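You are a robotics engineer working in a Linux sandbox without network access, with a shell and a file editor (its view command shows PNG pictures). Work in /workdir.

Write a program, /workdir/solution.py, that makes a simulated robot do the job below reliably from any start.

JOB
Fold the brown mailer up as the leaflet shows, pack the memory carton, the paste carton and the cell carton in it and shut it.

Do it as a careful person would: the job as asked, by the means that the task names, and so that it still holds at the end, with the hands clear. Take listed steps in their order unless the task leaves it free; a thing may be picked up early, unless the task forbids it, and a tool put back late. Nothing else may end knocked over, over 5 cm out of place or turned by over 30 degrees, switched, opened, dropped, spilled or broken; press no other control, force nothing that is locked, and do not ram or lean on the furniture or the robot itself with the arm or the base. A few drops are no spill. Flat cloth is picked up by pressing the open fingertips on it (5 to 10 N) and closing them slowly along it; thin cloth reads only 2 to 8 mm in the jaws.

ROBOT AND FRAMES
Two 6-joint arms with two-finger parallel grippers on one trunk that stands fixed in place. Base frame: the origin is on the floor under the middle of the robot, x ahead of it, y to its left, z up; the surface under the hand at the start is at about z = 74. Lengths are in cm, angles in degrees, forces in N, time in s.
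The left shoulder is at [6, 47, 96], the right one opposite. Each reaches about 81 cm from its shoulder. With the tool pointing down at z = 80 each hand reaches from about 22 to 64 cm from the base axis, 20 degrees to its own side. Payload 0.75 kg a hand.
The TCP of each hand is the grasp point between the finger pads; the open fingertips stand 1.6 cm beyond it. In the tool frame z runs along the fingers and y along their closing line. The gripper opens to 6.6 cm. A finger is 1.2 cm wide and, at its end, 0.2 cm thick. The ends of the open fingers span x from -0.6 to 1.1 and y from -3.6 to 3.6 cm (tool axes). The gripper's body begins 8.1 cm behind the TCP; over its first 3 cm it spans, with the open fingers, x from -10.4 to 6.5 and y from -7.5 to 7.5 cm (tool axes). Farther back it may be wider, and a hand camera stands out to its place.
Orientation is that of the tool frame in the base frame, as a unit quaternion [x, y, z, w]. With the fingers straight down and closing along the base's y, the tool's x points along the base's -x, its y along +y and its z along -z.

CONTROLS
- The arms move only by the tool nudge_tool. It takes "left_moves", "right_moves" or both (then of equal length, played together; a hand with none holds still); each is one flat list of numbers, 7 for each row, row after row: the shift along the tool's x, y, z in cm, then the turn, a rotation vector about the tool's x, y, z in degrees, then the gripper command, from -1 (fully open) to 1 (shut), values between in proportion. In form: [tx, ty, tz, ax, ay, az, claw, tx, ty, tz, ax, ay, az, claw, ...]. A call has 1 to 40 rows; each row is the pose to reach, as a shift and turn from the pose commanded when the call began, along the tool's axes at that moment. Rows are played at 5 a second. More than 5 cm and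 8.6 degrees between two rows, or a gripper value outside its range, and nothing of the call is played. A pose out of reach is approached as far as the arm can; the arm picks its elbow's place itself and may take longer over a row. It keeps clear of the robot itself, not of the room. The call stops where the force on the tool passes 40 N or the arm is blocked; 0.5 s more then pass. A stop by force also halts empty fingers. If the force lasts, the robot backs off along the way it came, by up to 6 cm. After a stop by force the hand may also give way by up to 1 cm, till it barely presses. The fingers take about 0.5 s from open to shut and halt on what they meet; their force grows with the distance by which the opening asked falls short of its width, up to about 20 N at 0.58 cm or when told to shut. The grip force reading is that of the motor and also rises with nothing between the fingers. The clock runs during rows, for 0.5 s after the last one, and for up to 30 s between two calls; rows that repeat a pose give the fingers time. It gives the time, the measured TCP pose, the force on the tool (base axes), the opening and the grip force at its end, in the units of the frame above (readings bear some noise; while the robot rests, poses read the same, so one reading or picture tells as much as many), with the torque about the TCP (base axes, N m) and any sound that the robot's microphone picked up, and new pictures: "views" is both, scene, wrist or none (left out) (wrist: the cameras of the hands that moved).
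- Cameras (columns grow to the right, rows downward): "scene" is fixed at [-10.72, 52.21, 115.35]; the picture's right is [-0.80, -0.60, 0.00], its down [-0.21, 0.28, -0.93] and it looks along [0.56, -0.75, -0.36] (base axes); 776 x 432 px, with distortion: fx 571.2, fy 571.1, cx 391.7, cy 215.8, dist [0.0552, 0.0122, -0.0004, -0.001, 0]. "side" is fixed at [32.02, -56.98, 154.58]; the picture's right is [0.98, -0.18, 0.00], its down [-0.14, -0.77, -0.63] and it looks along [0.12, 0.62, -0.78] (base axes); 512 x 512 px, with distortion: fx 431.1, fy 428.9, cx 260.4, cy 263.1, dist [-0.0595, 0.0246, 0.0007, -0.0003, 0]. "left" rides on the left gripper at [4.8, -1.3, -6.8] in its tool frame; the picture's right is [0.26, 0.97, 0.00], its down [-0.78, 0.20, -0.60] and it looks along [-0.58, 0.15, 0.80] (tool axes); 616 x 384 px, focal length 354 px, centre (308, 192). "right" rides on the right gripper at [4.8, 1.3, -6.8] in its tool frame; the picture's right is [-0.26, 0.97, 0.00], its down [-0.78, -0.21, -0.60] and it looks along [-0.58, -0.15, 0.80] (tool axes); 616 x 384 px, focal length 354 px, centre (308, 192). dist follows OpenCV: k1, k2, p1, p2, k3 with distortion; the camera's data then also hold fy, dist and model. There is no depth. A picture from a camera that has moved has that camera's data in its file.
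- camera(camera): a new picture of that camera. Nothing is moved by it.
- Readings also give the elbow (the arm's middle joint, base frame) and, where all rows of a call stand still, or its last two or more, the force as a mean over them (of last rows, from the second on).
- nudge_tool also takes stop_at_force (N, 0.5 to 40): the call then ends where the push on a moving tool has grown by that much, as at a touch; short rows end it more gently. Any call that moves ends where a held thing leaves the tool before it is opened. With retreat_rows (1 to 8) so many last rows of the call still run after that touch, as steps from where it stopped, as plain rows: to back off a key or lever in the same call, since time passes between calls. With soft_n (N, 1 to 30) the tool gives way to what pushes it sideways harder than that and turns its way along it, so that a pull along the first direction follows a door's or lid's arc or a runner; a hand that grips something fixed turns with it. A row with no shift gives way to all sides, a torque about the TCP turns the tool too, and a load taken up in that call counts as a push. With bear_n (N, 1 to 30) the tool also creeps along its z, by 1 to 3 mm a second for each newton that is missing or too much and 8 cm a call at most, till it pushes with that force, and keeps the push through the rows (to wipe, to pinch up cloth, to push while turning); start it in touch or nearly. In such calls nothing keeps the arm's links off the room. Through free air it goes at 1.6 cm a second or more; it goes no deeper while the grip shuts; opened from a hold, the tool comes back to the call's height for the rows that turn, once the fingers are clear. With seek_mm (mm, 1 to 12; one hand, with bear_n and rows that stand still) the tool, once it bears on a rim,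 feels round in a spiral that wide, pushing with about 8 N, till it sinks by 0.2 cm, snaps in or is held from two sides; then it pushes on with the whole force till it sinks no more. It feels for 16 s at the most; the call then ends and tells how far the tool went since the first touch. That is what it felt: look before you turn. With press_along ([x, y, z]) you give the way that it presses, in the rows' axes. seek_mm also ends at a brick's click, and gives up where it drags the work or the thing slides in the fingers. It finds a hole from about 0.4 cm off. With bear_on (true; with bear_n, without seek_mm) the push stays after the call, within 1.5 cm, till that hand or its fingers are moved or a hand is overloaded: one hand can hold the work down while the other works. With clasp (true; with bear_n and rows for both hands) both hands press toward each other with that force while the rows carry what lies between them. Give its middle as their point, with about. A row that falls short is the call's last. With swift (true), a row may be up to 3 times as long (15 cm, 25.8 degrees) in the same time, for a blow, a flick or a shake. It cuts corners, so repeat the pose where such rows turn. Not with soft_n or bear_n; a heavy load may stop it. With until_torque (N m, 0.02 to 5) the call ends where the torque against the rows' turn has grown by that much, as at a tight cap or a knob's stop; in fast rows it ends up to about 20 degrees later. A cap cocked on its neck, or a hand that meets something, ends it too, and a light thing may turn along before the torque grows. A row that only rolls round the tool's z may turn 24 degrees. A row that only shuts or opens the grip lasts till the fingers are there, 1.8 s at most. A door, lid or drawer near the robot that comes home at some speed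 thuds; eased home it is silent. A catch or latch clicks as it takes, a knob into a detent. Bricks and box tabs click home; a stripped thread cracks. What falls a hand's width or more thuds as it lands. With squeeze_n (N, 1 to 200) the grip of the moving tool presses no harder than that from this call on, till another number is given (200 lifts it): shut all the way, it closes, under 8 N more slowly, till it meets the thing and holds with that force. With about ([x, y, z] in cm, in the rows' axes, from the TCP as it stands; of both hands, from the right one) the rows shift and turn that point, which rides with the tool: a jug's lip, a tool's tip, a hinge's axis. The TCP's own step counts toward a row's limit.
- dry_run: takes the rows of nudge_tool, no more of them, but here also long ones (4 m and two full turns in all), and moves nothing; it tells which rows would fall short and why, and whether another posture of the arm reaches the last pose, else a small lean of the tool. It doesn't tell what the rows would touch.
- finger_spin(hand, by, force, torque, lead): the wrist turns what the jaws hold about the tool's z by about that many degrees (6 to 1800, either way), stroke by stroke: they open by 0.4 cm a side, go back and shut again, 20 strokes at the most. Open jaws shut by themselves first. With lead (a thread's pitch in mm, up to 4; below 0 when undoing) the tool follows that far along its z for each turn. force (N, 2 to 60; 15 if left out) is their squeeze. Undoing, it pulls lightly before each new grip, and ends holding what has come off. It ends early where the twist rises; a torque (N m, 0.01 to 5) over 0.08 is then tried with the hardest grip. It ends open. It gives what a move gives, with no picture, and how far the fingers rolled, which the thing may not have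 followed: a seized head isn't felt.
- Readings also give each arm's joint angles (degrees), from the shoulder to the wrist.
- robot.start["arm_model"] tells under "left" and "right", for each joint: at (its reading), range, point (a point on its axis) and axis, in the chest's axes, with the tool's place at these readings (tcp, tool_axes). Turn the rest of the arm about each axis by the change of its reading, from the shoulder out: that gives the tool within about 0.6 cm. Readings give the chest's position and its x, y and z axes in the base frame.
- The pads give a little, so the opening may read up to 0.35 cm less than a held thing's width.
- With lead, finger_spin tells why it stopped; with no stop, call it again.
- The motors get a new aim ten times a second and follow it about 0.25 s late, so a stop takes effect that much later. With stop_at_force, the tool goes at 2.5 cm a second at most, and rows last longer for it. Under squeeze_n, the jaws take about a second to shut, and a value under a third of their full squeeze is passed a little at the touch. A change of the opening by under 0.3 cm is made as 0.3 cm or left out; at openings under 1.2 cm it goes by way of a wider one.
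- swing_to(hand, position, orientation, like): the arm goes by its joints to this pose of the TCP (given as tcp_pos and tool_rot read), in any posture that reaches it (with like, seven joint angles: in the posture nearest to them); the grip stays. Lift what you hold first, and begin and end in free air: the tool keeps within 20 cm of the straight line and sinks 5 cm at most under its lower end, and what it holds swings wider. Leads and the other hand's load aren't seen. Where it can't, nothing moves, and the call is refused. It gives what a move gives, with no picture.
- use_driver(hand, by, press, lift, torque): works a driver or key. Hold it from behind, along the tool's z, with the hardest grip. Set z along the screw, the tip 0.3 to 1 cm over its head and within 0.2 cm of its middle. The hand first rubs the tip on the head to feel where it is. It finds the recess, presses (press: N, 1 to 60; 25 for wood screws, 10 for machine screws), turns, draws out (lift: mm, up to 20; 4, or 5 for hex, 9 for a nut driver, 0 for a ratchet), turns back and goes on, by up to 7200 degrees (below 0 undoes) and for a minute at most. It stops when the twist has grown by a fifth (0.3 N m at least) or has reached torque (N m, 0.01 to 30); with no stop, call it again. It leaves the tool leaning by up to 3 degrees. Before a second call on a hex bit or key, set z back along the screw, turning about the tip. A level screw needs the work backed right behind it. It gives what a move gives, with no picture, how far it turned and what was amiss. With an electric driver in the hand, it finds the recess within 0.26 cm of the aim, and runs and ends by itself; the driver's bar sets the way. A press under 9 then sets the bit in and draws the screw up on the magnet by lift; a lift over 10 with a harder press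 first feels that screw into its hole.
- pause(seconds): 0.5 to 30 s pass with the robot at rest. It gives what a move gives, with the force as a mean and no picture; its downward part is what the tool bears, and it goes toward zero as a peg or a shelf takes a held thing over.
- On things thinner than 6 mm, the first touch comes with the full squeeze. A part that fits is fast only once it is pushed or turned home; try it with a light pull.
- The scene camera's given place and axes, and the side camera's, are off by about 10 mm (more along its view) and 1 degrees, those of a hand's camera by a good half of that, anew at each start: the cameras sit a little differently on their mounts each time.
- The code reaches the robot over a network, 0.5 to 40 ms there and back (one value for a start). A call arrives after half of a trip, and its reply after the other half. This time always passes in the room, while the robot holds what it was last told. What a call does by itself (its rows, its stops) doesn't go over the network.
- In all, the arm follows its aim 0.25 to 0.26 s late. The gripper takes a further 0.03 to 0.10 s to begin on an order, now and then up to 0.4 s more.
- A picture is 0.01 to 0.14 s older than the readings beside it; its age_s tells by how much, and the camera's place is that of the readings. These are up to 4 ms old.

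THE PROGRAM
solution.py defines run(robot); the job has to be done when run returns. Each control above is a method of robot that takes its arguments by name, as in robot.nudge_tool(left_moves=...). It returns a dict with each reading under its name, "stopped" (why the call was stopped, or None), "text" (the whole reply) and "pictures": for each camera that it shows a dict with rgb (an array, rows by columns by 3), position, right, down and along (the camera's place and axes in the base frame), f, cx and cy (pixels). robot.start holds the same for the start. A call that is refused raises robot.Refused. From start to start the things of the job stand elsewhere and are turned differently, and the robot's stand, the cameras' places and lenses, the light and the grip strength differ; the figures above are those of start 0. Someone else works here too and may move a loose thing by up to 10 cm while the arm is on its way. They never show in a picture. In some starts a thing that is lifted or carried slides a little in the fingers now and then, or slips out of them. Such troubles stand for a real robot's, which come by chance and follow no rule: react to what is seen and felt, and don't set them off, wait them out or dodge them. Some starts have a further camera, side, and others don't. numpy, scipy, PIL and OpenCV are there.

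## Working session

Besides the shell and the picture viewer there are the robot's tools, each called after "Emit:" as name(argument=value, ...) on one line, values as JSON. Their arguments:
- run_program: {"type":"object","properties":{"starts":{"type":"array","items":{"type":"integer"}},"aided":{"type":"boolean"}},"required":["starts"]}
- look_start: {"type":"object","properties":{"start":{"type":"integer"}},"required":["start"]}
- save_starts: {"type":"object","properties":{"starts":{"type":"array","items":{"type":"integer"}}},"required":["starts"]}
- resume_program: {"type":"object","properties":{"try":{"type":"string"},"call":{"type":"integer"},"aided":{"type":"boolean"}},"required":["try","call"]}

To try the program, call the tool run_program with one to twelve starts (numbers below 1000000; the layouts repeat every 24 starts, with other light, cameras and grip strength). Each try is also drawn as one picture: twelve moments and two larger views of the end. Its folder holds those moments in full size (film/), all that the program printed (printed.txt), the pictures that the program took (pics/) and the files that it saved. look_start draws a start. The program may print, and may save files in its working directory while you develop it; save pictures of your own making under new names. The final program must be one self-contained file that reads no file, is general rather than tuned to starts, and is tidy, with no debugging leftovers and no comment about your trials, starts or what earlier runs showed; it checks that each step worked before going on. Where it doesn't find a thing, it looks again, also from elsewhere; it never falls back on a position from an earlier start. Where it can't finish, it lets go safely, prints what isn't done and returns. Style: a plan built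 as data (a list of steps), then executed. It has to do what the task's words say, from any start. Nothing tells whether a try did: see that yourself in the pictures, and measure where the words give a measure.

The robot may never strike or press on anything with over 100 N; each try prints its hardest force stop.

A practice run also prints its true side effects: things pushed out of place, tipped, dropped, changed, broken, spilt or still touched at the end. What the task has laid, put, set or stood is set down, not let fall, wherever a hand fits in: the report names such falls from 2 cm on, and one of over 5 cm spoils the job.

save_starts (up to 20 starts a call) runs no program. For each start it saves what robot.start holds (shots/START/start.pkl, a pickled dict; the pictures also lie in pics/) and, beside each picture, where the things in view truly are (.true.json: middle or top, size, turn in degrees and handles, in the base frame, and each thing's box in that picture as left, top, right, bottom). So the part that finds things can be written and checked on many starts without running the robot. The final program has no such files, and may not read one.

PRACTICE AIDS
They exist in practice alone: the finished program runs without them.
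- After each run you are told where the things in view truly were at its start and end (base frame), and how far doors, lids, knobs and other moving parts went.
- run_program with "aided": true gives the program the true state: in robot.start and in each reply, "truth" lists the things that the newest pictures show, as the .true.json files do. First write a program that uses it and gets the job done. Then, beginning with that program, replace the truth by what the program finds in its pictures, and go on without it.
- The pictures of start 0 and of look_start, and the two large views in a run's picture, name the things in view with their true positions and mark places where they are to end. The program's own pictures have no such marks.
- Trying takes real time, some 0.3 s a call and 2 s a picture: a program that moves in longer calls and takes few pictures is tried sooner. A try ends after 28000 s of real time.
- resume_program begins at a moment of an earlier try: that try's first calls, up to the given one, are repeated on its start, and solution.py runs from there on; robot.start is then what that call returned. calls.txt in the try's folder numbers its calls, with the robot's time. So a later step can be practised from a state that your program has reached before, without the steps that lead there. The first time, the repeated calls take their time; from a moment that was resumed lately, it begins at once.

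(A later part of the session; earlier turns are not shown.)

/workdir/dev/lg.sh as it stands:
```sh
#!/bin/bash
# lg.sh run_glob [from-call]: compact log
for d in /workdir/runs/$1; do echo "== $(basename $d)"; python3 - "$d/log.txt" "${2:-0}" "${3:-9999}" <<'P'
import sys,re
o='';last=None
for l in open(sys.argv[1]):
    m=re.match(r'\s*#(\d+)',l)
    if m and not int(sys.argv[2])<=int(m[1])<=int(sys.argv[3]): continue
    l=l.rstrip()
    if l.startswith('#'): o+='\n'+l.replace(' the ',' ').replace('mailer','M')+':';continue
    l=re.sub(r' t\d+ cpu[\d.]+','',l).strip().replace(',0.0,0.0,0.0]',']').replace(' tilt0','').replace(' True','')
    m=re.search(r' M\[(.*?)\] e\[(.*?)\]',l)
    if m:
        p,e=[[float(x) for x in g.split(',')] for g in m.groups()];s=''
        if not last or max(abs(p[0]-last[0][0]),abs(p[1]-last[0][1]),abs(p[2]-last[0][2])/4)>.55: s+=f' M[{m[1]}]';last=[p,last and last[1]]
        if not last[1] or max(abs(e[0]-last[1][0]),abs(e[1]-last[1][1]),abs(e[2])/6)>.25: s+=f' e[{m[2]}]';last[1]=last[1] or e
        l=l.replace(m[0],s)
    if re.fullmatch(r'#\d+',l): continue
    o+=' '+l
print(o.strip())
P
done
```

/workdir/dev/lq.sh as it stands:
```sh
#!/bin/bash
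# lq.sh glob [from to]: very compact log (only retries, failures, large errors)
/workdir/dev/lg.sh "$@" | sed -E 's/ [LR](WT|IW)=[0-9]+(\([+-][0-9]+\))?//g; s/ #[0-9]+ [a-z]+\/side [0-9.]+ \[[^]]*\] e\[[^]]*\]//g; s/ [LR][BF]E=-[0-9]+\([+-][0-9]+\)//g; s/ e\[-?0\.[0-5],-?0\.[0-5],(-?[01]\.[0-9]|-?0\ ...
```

```bash
cd /workdir; dev/lq.sh '072*' | cut -c1-300 | tail -n +151 | grep -vE 'move cartons out of way: #[0-9]+ [a-z]+ 0\.9[0-9] \[[^]]*\]( e\[[^]]*\])? #[0-9]+ [a-z]+ 0\.[89][0-9] \[[^]]*\]( e\[[^]]*\])?$'
```

```text
#170 bend up back ear: #182 RBE=14
#182 bend up front ear: #194 M[41.0,-9.4,1.0] RFE=16
#202 lift back wall: #213 BW=26 RBE=26
#213 lift front wall: #224 FW=20 RFE=26
#234 raise back wall: #243 BW=86 L=1 RBE=?(-5)
#243 raise front wall: #252 FW=83 RFE=?(0)
#252 hold M: #257 RFE=2 RBE=-3 #263 FW=88
#263 fold left back ear in: #273 BW=64 LBE=89(+4)
#273 fold left front ear in: #283 FW=88 LFE=98
#283 hold M: #288 FW=83 #294 FW=89 LBE=89(+5)
#294 fold right front ear in: #304 FW=88 LBE=89(+5) RFE=92
#304 fold right back ear in: #314 BW=64 LBE=89(+6) RBE=87(+4)
#314 lift right side: #324 LBE=89(+6) ROW=30
#324 set back wall upright: #333 BW=86 L=1 LBE=89(+6)
#333 roll right side wall over: #344 heard: click #349 LBE=89(+7) ROW=90
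#349 hold M: #354 RBE=89 #360 tilt1 LBE=89(+6)
#360 lift left side: #370 LBE=89(+5) LOW=?(32)
#370 roll left side wall over: #381 heard: click #386 tilt1 BW=89 LFE=89
#388 pack cartons: #391 memory 0.97 [56.5,15.0,82.0] #403 memory 0.97 [38.2,7.7,82.3]
#405 pack cartons: #409 memory 0.96 [38.4,8.2,82.0] e[0.6,0.3,0.0,-0.0] #417 memory 0.94 [39.2,-10.0,361.7,9.1,1.7,0.1] #429 memory 0.96 [41.6,-9.6,359.8,0.3,0.0,0.0]
#433 pack cartons: #436 paste 0.96 [68.0,-29.0,228.3] #445 paste 0.91 [39.3,-14.1,359.6,9.4,0.9,-12.0] e[0.6,0.1,-0.1,-0.4] tilt12 #457 paste 0.95 [41.9,-13.9,360.5,0.3,0.0,0.0]
#459 pack cartons: #462 cell 0.96 [65.1,16.6,171.4] #474 cell 0.96 [37.7,8.7,211.1]
#476 pack cartons: #480 cell 0.96 [37.9,9.0,211.3] e[0.6,0.1,0.0,0.3] #486 cell 0.94 [39.5,-5.0,360.3,9.7,1.1,11.9] tilt12 #488 LOW=90 #498 cell 0.90 [41.9,-4.7,361.0,0.3,0.0,0.0]
#501 hold M: #510 tilt1
#510 bend right wing in: #519 Rw=?(94)
#519 hold M: #524 Rw=94
#530 bend left wing in: #539 Lw=95
#549 bend tuck: #562 L=1 T=57
#562 shut lid: #565 stopped in row 4 (right hand): the held thing left the tool; the commanded pose is now the measured one #581 M[40.4,-9.5,0.0] L=?(92) T=?(84)
#581 END:
== 072_start155
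#0 find things: #25 memory 0.96 [25.0,-6.0,120.5] e[-0.7,-0.1,0.0,1.5] #25 paste 0.97 [35.8,2.6,82.6] e[-0.7,-0.4,0.0,0.6] #25 cell 0.99 [48.3,-0.7,257.7] e[-0.6,-0.3,0.0,-1.3]
#41 move cartons out of way: #44 paste 0.96 [35.8,2.7,82.4] e[-0.7,-0.3,0.0,0.4] #47 FAILED the paste carton isn't between the fingers #54 M[45.0,-25.1,-63.0] e[-0.6,-0.1,-0.3]
#54 move cartons out of way: #57 paste 0.02 [35.8,2.7,82.4] e[-9.4,-2.3,0.0,-1.6] #60 paste 0.99 [44.6,4.7,83.2] e[-0.6,-0.3,0.0,-0.8] #60 FAILED the paste carton has been moved
#111 bring M to its place: #123 M[41.7,-10.8,-65.0]
#123 bring M to its place: #136 M[41.3,-9.2,-19.0]
#136 bring M to its place: #149 M[40.9,-9.8,0.0]
#172 bend up back ear: #185 RBE=14
#185 bend up front ear: #198 M[41.4,-8.7,-2.0] RFE=15
#207 lift back wall: #219 BW=26 RBE=26
#219 lift front wall: #231 FW=21 RFE=25
#242 raise back wall: #252 BW=86 L=1 RBE=?(-5)
#252 raise front wall: #262 FW=83 RFE=?(-1)
#262 hold M: #267 RFE=-0 RBE=-3 #274 FW=89
#274 fold left back ear in: #285 BW=64 LBE=90(+4)
#285 fold left front ear in: #296 FW=89 LFE=97
#296 hold M: #301 e[-0.7,-0.7,0.4] FW=83(+3) #308 FW=88 BW=67
#308 fold right front ear in: #319 FW=88 RFE=96
#319 fold right back ear in: #330 BW=65 RBE=90(+4)
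#330 lift right side: #341 ROW=31
#341 set back wall upright: #351 BW=86 L=1
#351 roll right side wall over: #362 heard: click #368 RFE=89 ROW=90
#380 lift left side: #391 LOW=?(32)
#391 roll left side wall over: #402 heard: click #408 tilt1 BW=89 LFE=89 LOW=90
#410 pack cartons: #413 memory 0.97 [29.0,-43.3,180.9] #420 memory 0.94 [38.4,-9.1,358.1,9.4,1.8,-0.1] #434 memory 0.96 [40.7,-8.8,357.9,0.3,0.0,0.0]
#437 bring M to its place: #450 M[41.0,-9.6,1.0]
#450 pack cartons: #454 paste 0.97 [26.4,1.8,63.7] #460 paste 0.93 [38.3,-14.5,361.1,9.5,0.7,-12.1] tilt12 #474 paste 0.97 [41.2,-14.0,361.6,0.3,0.0,0.0]
#478 pack cartons: #481 cell 0.97 [66.6,-41.3,119.6] #488 cell 0.94 [38.3,-5.0,361.8,9.6,-0.1,12.0] tilt13 #501 e[-0.6,0.1,1.6] #502 cell 0.96 [41.1,-4.6,361.5,0.3,0.0,0.0]
#515 bend right wing in: #525 Rw=?(94)
#525 hold M: #530 Rw=93
#537 bend left wing in: #547 e[-0.6,-0.4,0.5] Lw=94
#558 bend tuck: #572 L=2 T=57(-4)
#572 shut lid: #589 L=92(-3) T=88(+4)
#589 END:
== 072_start157
#0 find things: #25 memory 0.96 [36.3,-1.4,130.3] #25 paste 0.99 [55.5,-3.5,269.2] #25 cell 0.98 [45.7,-6.4,93.7]
#41 move cartons out of way: #44 paste 0.96 [55.3,-3.3,268.9] #56 paste 0.86 [65.1,-45.0,169.7] e[-0.6,0.1,-0.9,0.7] tilt12
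#75 bring M to its place: #78 M[34.7,-31.0,-9.0] #87 M[39.2,-16.4,-11.0]
#87 bring M to its place: #100 M[41.9,-10.0,-2.0]
#123 bend up back ear: #136 RBE=16
#136 bend up front ear: #149 M[42.5,-9.3,-4.0] RFE=18
#158 lift back wall: #170 BW=26 RBE=26
#170 lift front wall: #182 FW=22 RFE=25
#193 raise back wall: #203 BW=86 L=1 RBE=?(-5)
#203 raise front wall: #213 FW=84 RFE=?(-4)
#213 hold M: #218 RFE=-3 RBE=-3 #225 FW=88
#225 fold left back ear in: #236 BW=64 LBE=87(+4)
#236 fold left front ear in: #247 FW=89 LFE=100
#247 hold M: #252 FW=84 #259 FW=89 BW=67
#259 fold right front ear in: #270 FW=89 RFE=94
#270 fold right back ear in: #281 BW=64 RBE=88(+4)
#281 lift right side: #292 ROW=28(+5)
#292 set back wall upright: #302 BW=86 L=1
#302 roll right side wall over: #313 heard: click #319 RFE=89 ROW=90
#321 bring M to its place: #334 M[41.4,-9.9,0.0]
#334 hold M: #344 tilt1 BW=89
#344 lift left side: #355 LOW=?(33)
#355 roll left side wall over: #366 heard: click #372 tilt1 LFE=90
#374 pack cartons: #377 memory 0.02 [67.9,-37.7,170.0] e[-5.2,5.9,0.0,-62.0] #380 memory 0.89 [72.8,-43.4,52.4] #380 FAILED the memory carton has been moved #387 LOW=90
#387 pack cartons: #390 paste 0.96 [65.2,-45.0,170.5] e[-0.5,0.1,-0.9,1.5] tilt12 #397 paste 0.92 [39.6,-14.6,362.7,10.3,-2.1,-11.8] tilt15 #411 paste 0.96 [41.5,-14.2,362.5,0.3,0.0,0.0]
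#415 pack cartons: #418 memory 0.95 [72.4,-43.6,51.5] e[-0.7,-0.0,0.0,-0.5] #425 memory 0.85 [66.2,-43.7,52.4] e[-0.7,-0.0,0.0,0.4]
#427 pack cartons: #430 memory 0.97 [66.5,-43.6,51.9] #438 memory 0.94 [38.8,-10.2,361.0,8.9,-0.1,-0.1] #452 memory 0.96 [41.4,-9.9,360.5,0.3,0.0,0.0]
#456 pack cartons: #459 cell 0.96 [55.9,7.2,174.0] #473 cell 0.96 [36.1,5.8,172.6]
#475 pack cartons: #479 cell 0.96 [36.2,6.3,172.7] #485 cell 0.94 [39.2,-5.2,360.6,9.7,1.0,12.0] tilt12 #499 cell 0.96 [41.4,-5.1,359.9,0.3,0.0,0.0]
#502 hold M: #512 tilt2
#512 bend right wing in: #522 Rw=?(94)
#522 hold M: #527 Rw=93
#534 bend left wing in: #544 Lw=95
#555 bend tuck: #569 L=0 T=58(-3)
#569 shut lid: #573 stopped in row 3 (right hand): the held thing left the tool; the commanded pose is now the measured one #589 M[40.7,-10.4,-2.0] L=92 T=88(+4)
#589 END:
== 072_start159
#0 find things: #25 memory 0.96 [55.5,-2.4,-12.5] e[-0.4,-0.6,0.0,-0.5] #25 paste 0.98 [37.2,3.0,203.4] e[-0.3,-0.6,0.0,-0.6] #25 cell 0.97 [25.5,-9.6,144.1]
#25 move cartons out of way: #28 memory 0.96 [55.3,-2.3,-13.2] e[-0.6,-0.5,0.0,-1.2] #35 memory 0.78 [51.5,2.9,-11.5]
#103 bring M to its place: #106 M[41.4,-34.8,81.0] #115 M[41.2,-20.3,79.0]
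#115 bring M to its place: #128 M[41.5,-10.1,35.0]
#128 bring M to its place: #141 M[41.1,-9.9,3.0]
#164 bend up back ear: #177 RBE=16
#177 bend up front ear: #190 M[41.4,-9.2,2.0] RFE=17(-4)
#199 lift back wall: #211 BW=26 RBE=26
#211 lift front wall: #223 FW=22 RFE=25
#223 hold M: #228 e[-0.3,-0.7,0.2]
#234 raise back wall: #244 BW=87 L=2 RBE=?(-5)
#244 raise front wall: #254 FW=83 RFE=-0
#254 hold M: #259 RBE=-3 #266 FW=88 BW=84
#266 fold left back ear in: #277 e[-0.2,-0.6,0.3] BW=65 LBE=90(+4)
#277 fold left front ear in: #288 FW=88 LFE=101
#288 hold M: #293 e[-0.3,-0.7,0.1] FW=84 #300 FW=88
#300 fold right front ear in: #311 FW=88 RFE=92
#311 fold right back ear in: #322 BW=65 RBE=89(+4)
#322 lift right side: #333 ROW=31
#333 set back wall upright: #343 BW=87 L=1
#343 roll right side wall over: #354 heard: click #360 RFE=89 ROW=90
#360 hold M: #372 tilt2
#372 lift left side: #383 LOW=?(31)
#383 roll left side wall over: #394 heard: click #400 tilt1 LFE=89 LOW=90
#402 pack cartons: #405 memory 0.97 [58.8,-48.0,-191.7] e[-0.6,-0.5,0.0,0.3] #412 memory 0.94 [38.8,-10.3,2.8,9.0,1.6,-0.1] #426 memory 0.96 [41.5,-9.6,1.9,0.3,0.0,0.0]
#429 pack cartons: #432 paste 0.97 [31.8,-49.4,343.9] e[-0.7,-0.2,0.0,-0.1] #439 paste 0.93 [39.4,-14.2,1.9,9.3,0.6,-12.1] tilt12 #453 paste 0.97 [42.1,-14.0,1.6,0.3,0.0,0.0]
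#455 pack cartons: #458 cell 0.97 [41.0,-52.4,224.5] e[-0.6,-0.3,0.0,0.5] #465 cell 0.92 [39.1,-5.0,2.2,9.5,0.2,12.0] tilt12 #479 cell 0.97 [41.6,-4.6,1.8,0.3,0.0,0.0]
#482 hold M: #492 tilt1
#492 bend right wing in:
== 072_start161
#0 find things: #24 memory 0.90 [35.6,11.5,146.4] #24 paste 0.98 [51.2,10.6,347.6] #24 cell 0.98 [49.8,-2.9,241.3]
#72 bring M to its place: #76 M[42.2,-22.6,10.0] #84 M[42.0,-10.2,-2.0]
#106 bend up back ear: #118 RBE=16
#118 bend up front ear: #130 M[42.6,-9.0,-4.0] RFE=16
#138 lift back wall: #149 BW=26 RBE=26
#149 lift front wall: #160 FW=21 RFE=25
#170 raise back wall: #179 BW=86 L=1 RBE=?(-5)
#181 bring M to its place: #185 RBE=-3 #193 M[41.0,-10.1,3.0]
#201 raise front wall: #210 FW=84 RFE=-2
#210 hold M: #221 FW=89 BW=82
#221 fold left back ear in: #231 BW=62 LBE=92(+5)
#231 fold left front ear in: #241 FW=89 LFE=98 LBE=92(+5)
#241 hold M: #246 e[-0.3,-0.8,-0.1] FW=84 LBE=92(+5) #252 FW=89 LBE=92(+5)
#252 fold right front ear in: #262 FW=89 LBE=92(+5) RFE=93
#262 fold right back ear in: #272 BW=62 LBE=92(+6) RBE=89(+4)
#272 lift right side: #282 LBE=92(+6) ROW=30(+3)
#282 set back wall upright: #291 BW=84 L=1 LBE=92(+6)
#291 roll right side wall over: #302 heard: click #307 BW=88 LBE=92(+6) RFE=89 ROW=90
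#307 hold M: #318 tilt1
#318 lift left side: #328 LOW=?(32)
#328 roll left side wall over: #339 heard: click #344 tilt1 LFE=89
#346 pack cartons: #349 memory 0.10 [60.2,14.9,162.7] e[5.5,1.9,0.0,-3.3] #351 memory 0.84 [54.5,12.6,166.1] #351 FAILED the memory carton has been moved #357 LOW=90
#357 pack cartons: #360 memory 0.97 [54.3,12.5,166.0] #372 memory 0.97 [39.2,6.0,186.4] e[-0.4,-0.6,0.0,-0.6]
#374 pack cartons: #378 memory 0.97 [39.6,6.5,186.5] #379 FAILED the right arm can't reach [39.7  6.6 75. ]
#386 pack cartons: #390 memory 0.97 [39.6,6.6,186.5] #397 memory 0.95 [38.7,-10.7,1.7,9.2,2.3,-0.3] #399 e[0.1,-0.0,2.0] #409 memory 0.96 [41.7,-10.1,2.3,0.3,0.0,0.0]
#413 pack cartons: #417 paste 0.96 [27.8,11.3,267.6] #424 paste 0.91 [38.8,-14.4,0.7,9.5,1.1,-12.0] tilt12 #435 M[41.7,-9.5,2.0] #436 paste 0.95 [42.0,-14.0,0.6,0.3,0.0,0.0]
#440 pack cartons: #443 cell 0.95 [56.0,-37.6,240.8] #450 cell 0.93 [39.5,-4.9,0.6,9.6,0.6,11.9] tilt12 #452 e[2.0,0.1,-2.1] #461 M[42.3,-9.0,-2.0] #462 cell 0.93 [44.2,-4.7,-1.3,0.3,0.0,0.0]
#465 bring M to its place: #477 M[41.3,-9.8,0.0]
#486 bend right wing in: #495 Rw=?(95)
#495 hold M: #500 Rw=95 #506 tilt1
#506 bend left wing in: #515 Lw=96
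#525 bend tuck: #538 L=1 T=57(-4)
#538 shut lid: #542 stopped in row 1 (right hand): the held thing left the tool; the commanded pose is now the measured one #557 M[40.2,-10.7,-4.0] L=?(92) T=?(84)
#557 END:
== 072_start164
#0 find things: #25 memory 0.98 [42.3,18.7,188.8] #25 paste 0.98 [67.1,12.6,130.7] e[-0.4,-0.6,0.0,-0.3] #25 cell 0.99 [48.3,8.9,87.0]
#57 bring M to its place: #61 M[34.5,-7.5,-13.0] e[-0.6,-0.4,0.1] #70 M[42.1,-9.3,-3.0]
#93 bend up back ear: #106 RBE=15
#106 bend up front ear: #119 M[42.6,-8.5,-4.0] RFE=16
#128 lift back wall: #140 BW=26 RBE=26
#140 lift front wall: #152 FW=20 RFE=25
#163 raise back wall: #173 BW=86 L=2 RBE=?(-5)
#175 bring M to its place: #179 RBE=-3 #188 M[41.4,-10.0,3.0]
#188 hold M: #191 BW=82
#197 raise front wall: #207 FW=83 RFE=-0
#207 hold M: #219 FW=89
#219 fold left back ear in: #230 BW=64 LBE=90(+3)
#230 fold left front ear in: #241 FW=88 LFE=97(-4)
#241 hold M: #246 e[-0.4,-0.7,0.0] FW=84 #253 FW=89
#253 fold right front ear in: #264 FW=88 RFE=95
#264 fold right back ear in: #275 BW=64 RBE=90(+5)
#275 lift right side: #286 ROW=31
#286 set back wall upright: #296 BW=86 L=1
#296 roll right side wall over: #307 heard: click #313 RFE=89 ROW=90
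#325 lift left side: #336 LOW=?(33)
#336 roll left side wall over: #347 heard: click #353 M[40.8,-9.9,4.0] BW=89 L=-1 LFE=89
#355 pack cartons: #358 memory 0.97 [42.6,22.6,189.0] e[-0.4,-0.6,0.0,-0.0] #369 memory 0.96 [35.0,8.9,209.0]
#371 pack cartons: #375 memory 0.97 [35.4,9.3,208.8] #381 memory 0.94 [38.4,-10.9,364.6,8.7,-0.3,-0.1] tilt1 #394 LOW=90 #395 memory 0.96 [40.8,-10.6,363.2,0.3,0.0,0.0]
#398 pack cartons: #401 paste 0.97 [67.1,12.7,130.6] #414 paste 0.97 [39.5,5.7,190.9] e[-0.5,-0.7,0.0,-0.1]
#416 pack cartons: #420 paste 0.95 [40.0,6.2,190.8] #427 INJECTED SLIP #429 FAILED the paste carton isn't between the fingers
#436 look for a carton: #444 paste 0.22 [46.6,-19.3,0.0] e[9.8,-25.2,0.0,-10.0] #444 paste 0.22 [46.6,-19.3,0.0] e[9.8,-25.2,0.0,-10.0] #467 paste 0.93 [36.5,5.3,10.0] e[-0.3,-0.6,0.0,0.0]
#467 pack cartons: #471 paste 0.96 [36.8,5.7,10.0] #478 paste 0.92 [38.9,-15.4,363.4,9.6,-0.1,-12.0] tilt11 #492 paste 0.97 [41.3,-15.2,364.1,0.3,0.0,0.0]
#496 pack cartons: #499 cell 0.97 [54.6,9.2,107.6] #512 cell 0.96 [39.7,7.5,207.8] e[-0.3,-0.6,0.0,-0.2]
#514 pack cartons: #518 cell 0.95 [40.1,7.9,208.0] #525 cell 0.94 [38.3,-6.4,364.1,9.7,0.4,12.0] tilt12 #538 M[41.4,-10.2,4.0] #539 cell 0.95 [41.0,-5.8,363.6,0.3,0.0,0.0]
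#541 hold M: #544 e[-0.4,-0.7,-0.4] #551 tilt2
#551 bend right wing in: #561 Rw=?(94)
#561 hold M: #566 Rw=92 #573 e[-0.3,-0.6,0.5] tilt1
#573 bend left wing in: #583 Lw=96
#585 bring M to its place: #598 M[41.2,-9.6,0.0]
#607 bend tuck: #621 L=2 T=56
#621 shut lid: #624 stopped in row 4 (right hand): the held thing left the tool; the commanded pose is now the measured one #641 M[39.9,-10.4,-3.0] L=92 T=88(-4)
#641 END:
== 072_start166
#0 find things: #24 memory 0.98 [50.4,-0.0,168.1] #24 paste 0.97 [46.4,9.6,168.2] #24 cell 0.91 [58.6,13.5,2.1]
#89 bring M to its place: #92 M[54.2,-21.3,-120.0] #100 M[43.2,-9.6,-120.0]
#100 bring M to its place: #112 M[43.0,-9.0,-83.0]
#112 bring M to its place: #124 M[43.3,-9.2,-50.0]
#124 bring M to its place: #136 M[40.5,-9.4,-2.0]
#158 bend up back ear: #170 RBE=16
#170 bend up front ear: #182 M[41.0,-8.7,-2.0] RFE=17
#190 lift back wall: #201 BW=26 RBE=26
#201 lift front wall: #212 FW=21(-3) RFE=26
#222 raise back wall: #231 BW=85 L=1 RBE=?(-5)
#233 bring M to its place: #237 RBE=-3 #245 M[41.1,-10.4,2.0]
#245 hold M: #248 BW=81
#253 raise front wall: #262 FW=82 RFE=3
#262 hold M: #273 FW=89
#273 fold left back ear in: #283 BW=64 LBE=92(+4)
#283 fold left front ear in: #293 FW=89 LFE=100(-4)
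#293 hold M: #298 FW=82 #304 FW=88
#304 fold right front ear in: #314 FW=88 RFE=91
#314 fold right back ear in: #324 BW=64 RBE=88(+4)
#324 lift right side: #334 ROW=31
#334 set back wall upright: #343 BW=85 L=0
#343 roll right side wall over: #354 heard: click #359 BW=88 ROW=90
#359 hold M: #370 tilt1
#370 lift left side: #380 LOW=?(32)
#380 roll left side wall over: #391 heard: click #396 tilt2 LFE=90
#398 pack cartons: #401 memory 0.97 [63.7,-40.9,226.7] #409 memory 0.94 [39.3,-11.0,364.2,8.3,0.5,0.0] tilt3 #421 memory 0.96 [41.4,-10.4,361.9,0.3,0.0,0.0]
#424 pack cartons: #427 paste 0.97 [36.0,-46.2,147.4] #435 paste 0.93 [39.2,-14.9,363.3,9.2,0.7,-12.1] tilt12 #447 paste 0.97 [41.9,-14.6,362.5,0.3,0.0,0.0]
#451 pack cartons: #454 cell 0.97 [58.7,13.3,2.1] #468 cell 0.96 [39.3,7.4,22.1]
#470 pack cartons: #474 cell 0.96 [39.5,7.7,22.1] #475 FAILED the right arm can't reach [39.7  7.7 74.4] #482 LBE=90 LOW=90
#482 pack cartons: #486 cell 0.96 [39.5,7.7,22.1] #493 cell 0.94 [38.7,-5.7,364.0,9.4,0.1,12.0] tilt12 #505 cell 0.96 [41.9,-5.2,363.9,0.3,0.0,0.0]
#517 bend right wing in: #526 Rw=?(97)
#526 hold M: #531 Rw=95 #537 tilt1
#537 bend left wing in: #546 Lw=95
#556 bend tuck: #569 L=0 T=57
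#569 shut lid: #585 L=?(89) T=?(92)
#585 END:
== 072_start167
#0 find things: #25 memory 0.98 [30.9,-0.9,70.3] #25 paste 1.00 [43.0,-6.2,-9.2] #25 cell 0.98 [57.3,-6.8,66.8]
#73 bring M to its place: #76 M[34.5,-32.5,43.0] #85 M[35.5,-18.3,41.0]
#85 bring M to its place: #98 M[35.9,-10.3,2.0]
#121 bend up back ear: #134 M[36.2,-9.5,1.0] RBE=15
#134 bend up front ear: #147 M[36.5,-8.9,0.0] RFE=16(-3)
#156 lift back wall: #168 BW=26 RBE=26
#168 lift front wall: #180 FW=20 RFE=25
#191 raise back wall: #202 BW=85 L=1 RBE=?(-5)
#204 bring M to its place: #208 RBE=-3 #217 M[41.5,-10.1,0.0]
#217 hold M: #220 BW=80
#226 raise front wall: #236 FW=84 RFE=-2
#236 hold M: #248 FW=88
#248 fold left back ear in: #259 BW=64 LBE=90(+4)
#259 fold left front ear in: #270 FW=88 LFE=100(-5)
#270 hold M: #275 FW=84 #282 FW=88
#282 fold right front ear in: #293 FW=88 RFE=93
#293 fold right back ear in: #304 BW=64 RBE=88(+4)
#304 lift right side: #315 ROW=31
#315 set back wall upright: #325 BW=86 L=1
#325 roll right side wall over: #336 heard: click #342 BW=88 RFE=89 ROW=90
#342 hold M: #354 tilt1
#354 lift left side: #365 LOW=31
#365 roll left side wall over: #376 heard: click #382 LFE=90 LOW=90
#384 pack cartons: #387 memory 0.97 [59.1,-35.7,89.9] #394 memory 0.94 [38.8,-10.9,1.7,9.1,1.3,-0.2] #408 memory 0.96 [41.5,-10.8,-0.2,0.3,0.0,0.0]
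#412 pack cartons: #415 paste 0.97 [57.4,7.5,-9.1] #429 paste 0.97 [39.3,5.7,10.7]
#431 pack cartons: #435 paste 0.97 [39.3,6.2,10.6] #442 paste 0.91 [39.3,-15.2,0.2,9.6,0.2,-12.0] tilt12 #456 paste 0.95 [42.1,-14.9,0.2,0.3,0.0,0.0]
#460 pack cartons: #463 cell 0.96 [60.3,-45.3,26.8] #470 cell 0.93 [39.1,-5.9,0.7,9.0,-0.5,11.9] tilt12 #484 cell 0.97 [42.0,-5.6,0.9,0.3,0.0,0.0]
#487 hold M: #497 tilt1
#497 bend right wing in: #507 Rw=?(92)
#507 hold M: #512 Rw=91 #519 tilt1
#519 bend left wing in: #529 Lw=96
#540 bend tuck: #554 L=1 T=58(-5)
#554 shut lid: #571 BW=91 L=92 T=88(+4)
#571 END:
```

View /workdir/runs/072_start157/film.png

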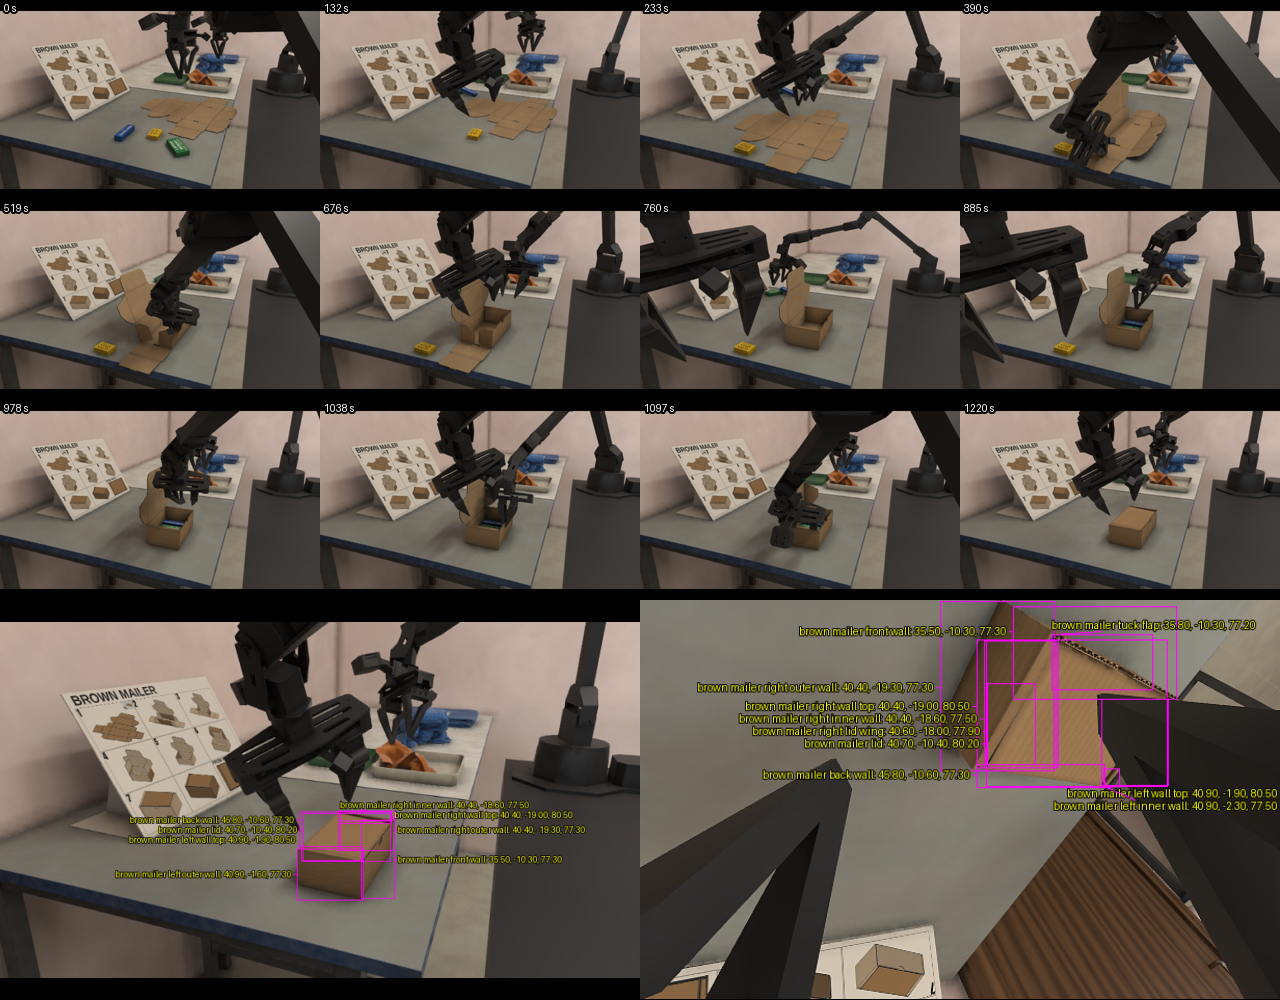

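```bash
cd /workdir; cat src/core.py
```

```text
"""Folds the brown mailer, packs the three cartons in it and shuts it."""
import re
from contextlib import contextmanager, suppress
from copy import copy
from dataclasses import dataclass, field, replace
from functools import partial
from itertools import product
from typing import Callable

import cv2
import numpy as np
from scipy.ndimage import map_coordinates
from scipy.spatial.distance import cdist
from scipy.spatial.transform import Rotation

# ---------------------------------------------------------------- geometry

TABLE = 74.0
SIDES = {"left": 1, "right": -1}
OTHER = {"left": "right", "right": "left"}


class Failed(Exception):
    """A step did not come out as it should."""


class Unreachable(Failed):
    """No way was found to make a move."""


class Stopped(Failed):
    """The robot ended a move early."""


def vec(*values):
    return np.array(values, float)


def unit(v):
    return np.asarray(v, float) / np.linalg.norm(v)


def sin(degrees):
    return np.sin(np.radians(degrees))


def cos(degrees):
    return np.cos(np.radians(degrees))


def wrap(degrees):
    return (degrees + 180) % 360 - 180


def rot_x(a):
    c, s = cos(a), sin(a)
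    return np.array([[1, 0, 0], [0, c, -s], [0, s, c]])


def rot_y(a):
    c, s = cos(a), sin(a)
    return np.array([[c, 0, s], [0, 1, 0], [-s, 0, c]])


def rot_z(a):
    c, s = cos(a), sin(a)
    return np.array([[c, -s, 0], [s, c, 0], [0, 0, 1]])


def rot(vector):
    return Rotation.from_rotvec(vector, degrees=True).as_matrix()


def turn_between(a, b):
    """Rotation vector in degrees, in the axes of a, that leads from a to b."""
    return Rotation.from_matrix(a.T @ b).as_rotvec(degrees=True)


def heading(azimuth):
    return vec(cos(azimuth), sin(azimuth), 0)


def facing(along, closing):
    """Tool axes with the fingers `along`, closing as nearly along `closing` as may be."""
    y = unit(closing - along * (closing @ along))
    return np.column_stack([np.cross(y, along), y, along])


def aim(azimuth, tilt, camera):
    """Tool axes: down with the hand camera toward the azimuth `camera`, then
    tilted so that the fingertips lead toward `azimuth`."""
    x = heading(camera)
    down = np.column_stack([x, np.cross([0, 0, -1], x), [0, 0, -1]])
    return rot(heading(azimuth - 90) * tilt) @ down


# ---------------------------------------------------------------- the arms

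UPPER_ARM = vec(5.955, 0, 30)
FOREARM = 30.0
WRIST_TO_TCP = 19.97
OPEN = 6.6
JOINT_LOW = vec(-170, -100, 16, -172, 6, -172)
JOINT_HIGH = vec(170, 68, 174, 172, 123, 172)
JOINT_ROOM = vec(20, 6, 14, 50, 14, 25)
JOINT_STIFFNESS = vec(43, 265, 227, 10, 37, 10.4)
JOINT_SAG = vec(0, 2.37, 1.49, 7.45, 2.58, 0)
JOINT_DRAG = vec(0.08, 0, 0.33, 0.13, 0.17, 0.13)

# Balls (x, y, z, radius) about the TCP that have to stay off the robot's base,
# the base's front edge (x, z), and the gripper's corners that may meet the table.
HAND_BALLS = np.array([[x, y * s, z, r] for s in (1, -1) for x, y, z, r in (
    (0, 0, 2.2, 2.4), (0, 3.6, -4.6, 3.9), (0, 5.2, -8.6, 3.6), (5.4, 1.4, -8, 1.5),
    (-10, 1, -11.1, 2.3), (-0.6, 0, -18.4, 4.8), (0, 0, -14, 4.2), (0.2, 3.5, -0.2, 2.1))])
BASE_EDGE = vec(16.7, 82.3)
HAND_CORNERS = np.array([[x, y * s, z] for s in (1, -1) for x, y, z in (
    (2, 7.5, -8.1), (-2, 7.5, -8.1), (6.3, 2.5, -7.5), (-11, 3, -11))])


def shoulder(side):
    return vec(6, 47 * SIDES[side], 96)


def forward(side, q, jacobian=False):
    """TCP position and tool axes for six joint angles."""
    g, root = -SIDES[side], shoulder(side)
    waist = rot_z(g * q[0])
    upper = waist @ rot_y(q[1])
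    lower = upper @ rot_y(q[2])
    rolled = lower @ rot_z(g * q[3])
    hand = rolled @ rot_y(q[4])
    elbow = root + upper @ UPPER_ARM
    wrist = elbow + lower[:, 2] * FOREARM
    tcp = wrist + hand[:, 2] * WRIST_TO_TCP
    if not jacobian:
        return tcp, hand @ rot_z(g * q[5])
    axes = np.array([g * waist[:, 2], waist[:, 1], upper[:, 1],
                     g * lower[:, 2], rolled[:, 1], g * hand[:, 2]])
    return axes, np.array([root, root, elbow, wrist, wrist, wrist])


def inverse(side, tcp, axes):
    """Joint angles, elbow up, for a tool pose; beyond the arm's length, with the elbow straight."""
    g, length = -SIDES[side], np.linalg.norm(UPPER_ARM)
    wrist = tcp - axes[:, 2] * WRIST_TO_TCP - shoulder(side)
    bend = (wrist @ wrist - length ** 2 - FOREARM ** 2) / (2 * FOREARM * length)
    bend = np.degrees(np.arccos(np.clip(bend, -1, 1)))
    crank = np.degrees(np.arctan2(UPPER_ARM[0], UPPER_ARM[2]))
    waist = np.degrees(np.arctan2(wrist[1], wrist[0]))
    lift = np.degrees(np.arctan2(np.hypot(*wrist[:2]), wrist[2])
                      - np.arctan2(FOREARM * sin(bend), length + FOREARM * cos(bend))) - crank
    w = (rot_z(waist) @ rot_y(lift + bend + crank)).T @ axes
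    hand = np.degrees([g * np.arctan2(w[1, 2], w[0, 2]), np.arccos(np.clip(w[2, 2], -1, 1)),
                       g * np.arctan2(w[2, 1], -w[2, 0])])
    return np.r_[g * waist, lift, bend + crank, hand]


@dataclass
class Hand:
    """Where a hand is to be. `tip` is the point between the fingertips, or,
    with `finger` = +-1, the inner edge of the fingertip on that side of the
    tool's y. `push` is the force to put on what the tip touches."""
    tip: np.ndarray
    axes: np.ndarray
    width: float = 0.0
    finger: int = 0
    push: np.ndarray = field(default_factory=lambda: np.zeros(3))
    shut: bool = False

    @property
    def lever(self):
        return self.axes @ vec(0.31, self.finger * self.width / 2, 1.6)

    @property
    def tcp(self):
        return self.tip - self.lever

    @property
    def claw(self):
        return 1.0 if self.shut else float(np.clip(1 - 2 * self.width / OPEN, -1, 1))

    def by_finger(self, finger):
        other = replace(self, finger=finger)
        return replace(other, tip=self.tcp + other.lever)

    def moved(self, shift, **changes):
        return replace(self, tip=self.tip + shift, **changes)

    def raised(self, height, **changes):
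        return self.moved(vec(0, 0, height), push=np.zeros(3), **changes)

    def backed(self, distance, **changes):
        return self.moved(-self.axes[:, 2] * distance, push=np.zeros(3), **changes)

    def pushing(self, force):
        """The same pose, bearing down with this force."""
        return replace(self, push=vec(0, 0, -force))

    def opened(self, width):
        return replace(self.by_finger(0), width=width, shut=False, push=np.zeros(3))

    def toward(self, end, part):
        """The pose that lies this part of the way to `end`."""
        start = self.by_finger(end.finger)
        return replace(end, tip=start.tip + (end.tip - start.tip) * part,
                       axes=start.axes @ rot(turn_between(start.axes, end.axes) * part),
                       width=start.width + (end.width - start.width) * part,
                       push=start.push + (end.push - start.push) * part)


def camera_pose(picture):
    axes = np.column_stack([picture["right"], picture["down"], picture["along"]])
    return vec(*picture["position"]), Rotation.from_matrix(axes).as_matrix()


class Arm:
    """One arm: how its readings differ from the truth, and what it was last told."""

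    def __init__(self, side, reading):
        self.side = side
        self.offset = np.zeros(6)
        self.shift = np.zeros(3)
        self.drift = np.zeros(6)
        self.take(reading)
        self.restart()
        (tcp, tool), (eye, axes) = self.read, camera_pose(reading["pictures"][side])
        self.lens = tool.T @ (eye - tcp), tool.T @ axes

    def take(self, reading):
        self.read = (vec(*reading[self.side + "_tcp_pos"]),
                     Rotation.from_quat(reading[self.side + "_tool_rot"]).as_matrix())
        self.width = reading[self.side + "_grip_width"]
        self.force = vec(*reading[self.side + "_wrist_force"])

    def restart(self, shut=False):
        """After a stop the robot's command is about the pose that it measures."""
        self.command, self.anchored = self.read, False
        self.goal = replace(self.now(), shut=shut)

    def true_pose(self, read):
        tcp, axes = forward(self.side, inverse(self.side, *read) + self.offset)
        return tcp + self.shift, axes

    def now(self, finger=0):
        tcp, axes = self.true_pose(self.read)
        hand = Hand(tcp, axes, self.width, finger)
        return hand.moved(hand.lever)

    def joints(self, hand):
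        """True joint angles for a pose, or None where the arm can't take it."""
        q = inverse(self.side, hand.tcp - self.shift, hand.axes)
        if (q - self.offset < JOINT_LOW).any() or (q - self.offset > JOINT_HIGH).any():
            return None
        return q

    def ease(self, hands):
        """How well the arm can follow these poses: below 0 not at all, 1 with room to spare."""
        worst, last = 1.0, None
        for hand in hands:
            tcp = hand.tcp
            q = inverse(self.side, tcp - self.shift, hand.axes) - self.offset
            if q[2] < JOINT_LOW[2]:
                return -9.0
            gap = (tcp + HAND_BALLS[:, :3] @ hand.axes.T)[:, ::2] - BASE_EDGE
            base = np.linalg.norm(np.maximum(gap, 0), axis=1) + np.minimum(gap.max(1), 0)
            table = tcp[2] + (HAND_CORNERS @ hand.axes[2]).min() - TABLE
            worst = min(worst, *(np.minimum(q - JOINT_LOW, JOINT_HIGH - q) / JOINT_ROOM),
                        ((base - HAND_BALLS[:, 3]).min() - 0.5) / 2, (table - 0.5) / 1.5)
            if last is not None and np.abs(q - last).max() > 150:
                return -9.0
            last = q
        return worst

    def flight(self, start, goal, count=None):
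        """Poses from start to goal by way of the joints, never below the tip's straight line."""
        start, last = start.by_finger(goal.finger), self.joints(goal)
        first = inverse(self.side, start.tcp - self.shift, start.axes)
        if last is None:
            raise Failed(f"the {self.side} arm can't reach {goal.tip.round(1)}")
        count = count or 1 + int(max(np.abs(last - first).max() / 7, np.linalg.norm(goal.tip - start.tip) / 4))
        poses = []
        for part in np.arange(1, count + 1) / count:
            tcp, axes = forward(self.side, first + (last - first) * part)
            hand = replace(goal, tip=tcp + self.shift, axes=axes)
            hand = hand.moved(hand.lever)
            poses.append(hand.raised(max(start.toward(goal, part).tip[2] - hand.tip[2], 0)))
        return poses

    def torques(self, q, point, force):
        axes, points = forward(self.side, q, jacobian=True)
        return (np.cross(point - points, force) * axes).sum(1) / 100

    def give(self, q, hand):
        """How far the soft joints must be led on to exert the hand's push."""
        return np.degrees(self.torques(q, hand.tip, hand.push) / JOINT_STIFFNESS)

    def lag(self, q, hand):
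        """How far the joints stay behind their aim: they sag under the arm's
        weight, and they rub against their drift, the shoulder by its load."""
        sag = JOINT_SAG * self.torques(q, hand.tcp - 13 * hand.axes[:, 2], vec(0, 0, -1))
        return self.drift * (JOINT_DRAG + sag * (0, 0.71, 0, 0, 0, 0)) - sag

    def commands(self, hands):
        """Poses to ask for so that the arm truly passes through these."""
        last = inverse(self.side, self.goal.tcp - self.shift, self.goal.axes)
        last = last + self.give(last, self.goal)
        poses = []
        for hand in hands:
            q = self.joints(hand)
            if q is None:
                raise Failed(f"the {self.side} arm can't reach {hand.tip.round(1)}")
            q = q + self.give(q, hand)
            self.drift = np.clip(self.drift + wrap(q - last) / 0.1, -1, 1)
            poses.append(forward(self.side, q - self.offset + self.lag(q, hand)))
            last = q
        return poses


class Body:
    """Both arms, moved by true fingertip poses in the base frame."""

    def __init__(self, robot):
        self.robot = robot
        self.reply = robot.start
        self.arms = {side: Arm(side, robot.start) for side in SIDES}
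        self.clicks = 0
        self.carrying = False

    def __getitem__(self, side):
        return self.arms[side]

    def note(self, reply):
        self.reply = reply
        for arm in self.arms.values():
            arm.take(reply)
        self.clicks += "click" in reply["text"]

    def wait(self, seconds):
        self.note(self.robot.pause(seconds=seconds))

    def choose(self, side, poses, *choices, room=lambda hands: 1):
        """The first values among the choices with which `poses` comes easily to the arm.
        `room` rates the poses' distance from other things as Arm.ease does the joints'."""
        best = (-np.inf, None)
        for ranks in product(*(range(len(values)) for values in choices)):
            values, handicap = [options[rank] for options, rank in zip(choices, ranks)], 0.04 * sum(ranks)
            if 1 - handicap > best[0]:
                ease = self[side].ease(hands := poses(*values))
                if ease > 0 and (ease := min(ease, room(hands))) > 0 and ease - handicap > best[0]:
                    best = (ease - handicap, values)
        if best[1] is None:
            raise Unreachable(f"the {side} arm can't reach {hands[-1].tip.round(1)}")
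        return best[1]

    def move(self, step=3.0, turn=7.0, dwell=0, squeeze=None, swift=False, **ways):
        """Leads each hand named through its list of poses, in step with the other."""
        ways = {side: way if isinstance(way, list) else [way] for side, way in ways.items()}
        rows = {side: [self[side].goal] for side in ways}
        for k in range(max(map(len, ways.values()))):
            legs = {side: (rows[side][-1], way[min(k, len(way) - 1)]) for side, way in ways.items()}
            count = max(max(np.linalg.norm(b.tip - a.by_finger(b.finger).tip) / step,
                            np.linalg.norm(turn_between(a.axes, b.axes)) / turn,
                            np.linalg.norm(b.push - a.push) / 5, 1) for a, b in legs.values())
            count = int(np.ceil(count - 1e-6))
            for side, (a, b) in legs.items():
                rows[side] += [a.toward(b, (i + 1) / count) for i in range(count)]
        self.play({side: way[1:] + way[-1:] * dwell for side, way in rows.items()}, squeeze, swift)

    def play(self, rows, squeeze=None, swift=False):
        """Sends rows of hand poses. Where card merely slides in the fingers the
        robot stops and drops both hands' aims; they are then taken up again."""
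        poses = {side: self[side].commands(way) for side, way in rows.items()}
        todo = [{side: (*poses[side][k], way[k]) for side, way in rows.items()}
                for k in range(len(next(iter(rows.values()))))]
        options = {name: value for name, value in (("squeeze_n", squeeze), ("swift", swift)) if value}
        slides = 0
        while todo:
            todo = self.split(todo, 3 if swift else 1)
            aims = {side: (*arm.command, arm.goal) for side, arm in self.arms.items()}
            try:
                self.send(todo[:40], options)
                todo = todo[40:]
            except Stopped as stop:
                row, slides = re.search(r"row (\d+).*left the tool", str(stop)), slides + 1
                if row is None or slides > 3 or self.carrying:
                    raise
                todo = [{**aims, **step} for step in todo[max(int(row[1]) - 1, 0):]]

    def split(self, todo, stride):
        """The same way in rows that are short enough for the robot."""
        last, plan = {side: arm.command for side, arm in self.arms.items()}, []
        for step in todo:
            legs = {side: (tcp - last[side][0], turn_between(last[side][1], axes))
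                    for side, (tcp, axes, _) in step.items()}
            count = 1 + int(max(max(np.linalg.norm(shift) / 4.9, np.linalg.norm(turn) / 8.5)
                                for shift, turn in legs.values()) / stride)
            plan += [{side: (last[side][0] + shift * part, last[side][1] @ rot(turn * part), step[side][2])
                      for side, (shift, turn) in legs.items()} for part in np.arange(1, count + 1) / count]
            last = step
        return plan

    def send(self, plan, options):
        call = dict(options)
        for side in plan[0]:
            origin, frame = self[side].command
            call[side + "_moves"] = [
                float(value) for tcp, axes, hand in (row[side] for row in plan)
                for value in (*frame.T @ (tcp - origin), *turn_between(frame, axes), hand.claw)]
        try:
            self.note(self.robot.nudge_tool(**call))
        except self.robot.Refused as refusal:
            raise Failed(str(refusal)) from refusal
        for side, (tcp, axes, hand) in plan[-1].items():
            self[side].command, self[side].goal = (tcp, axes), hand
        stopped, shortfalls = self.reply["stopped"], re.findall(r"short by (\d+\.?\d*) cm", self.reply["text"])
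        if stopped or max(map(float, shortfalls), default=0) > 1.5:
            for side in SIDES if stopped else plan[0]:
                self[side].restart(self[side].goal.shut or any(row[side][2].shut for row in plan if side in row))
                if not stopped:
                    self.anchor(side)
            raise Stopped(str(stopped or "a pose was out of reach"))
        for side in plan[0]:
            self[side].anchored &= not shortfalls

    def anchor(self, side):
        """Rows count from the robot's own command; this makes it exactly the one that is reckoned with here."""
        arm, (tcp, axes) = self[side], self[side].command
        with suppress(self.robot.Refused):
            self.note(self.robot.swing_to(hand=side, position=tcp.tolist(), like=self.reply[side + "_joint angles"],
                                          orientation=Rotation.from_matrix(axes).as_quat().tolist()))
            arm.anchored = not self.reply["stopped"]

    def swing(self, dwell=0, **goals):
        """Takes each hand named through free air to its goal."""
        for side in goals:
            if not self[side].anchored:
                self.anchor(side)
        count = max(len(self[side].flight(self[side].goal, goal)) for side, goal in goals.items())
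        rows = {side: self[side].flight(self[side].goal, goal, count) for side, goal in goals.items()}
        self.play({side: way + way[-1:] * dwell for side, way in rows.items()})


class Frame:
    """Axes in which poses are written. Mirrored axes turn the left hand's poses into the right hand's."""

    def __init__(self, origin, axes):
        self.origin, self.axes = origin, axes
        self.sign = int(np.sign(np.linalg.det(axes)))

    def __call__(self, tip, axes, width=0.0, finger=0, push=(0, 0, 0), shut=False):
        return Hand(self.origin + self.axes @ tip, self.axes @ axes * (1, self.sign, 1),
                    width, finger * self.sign, self.axes @ push, shut)
```

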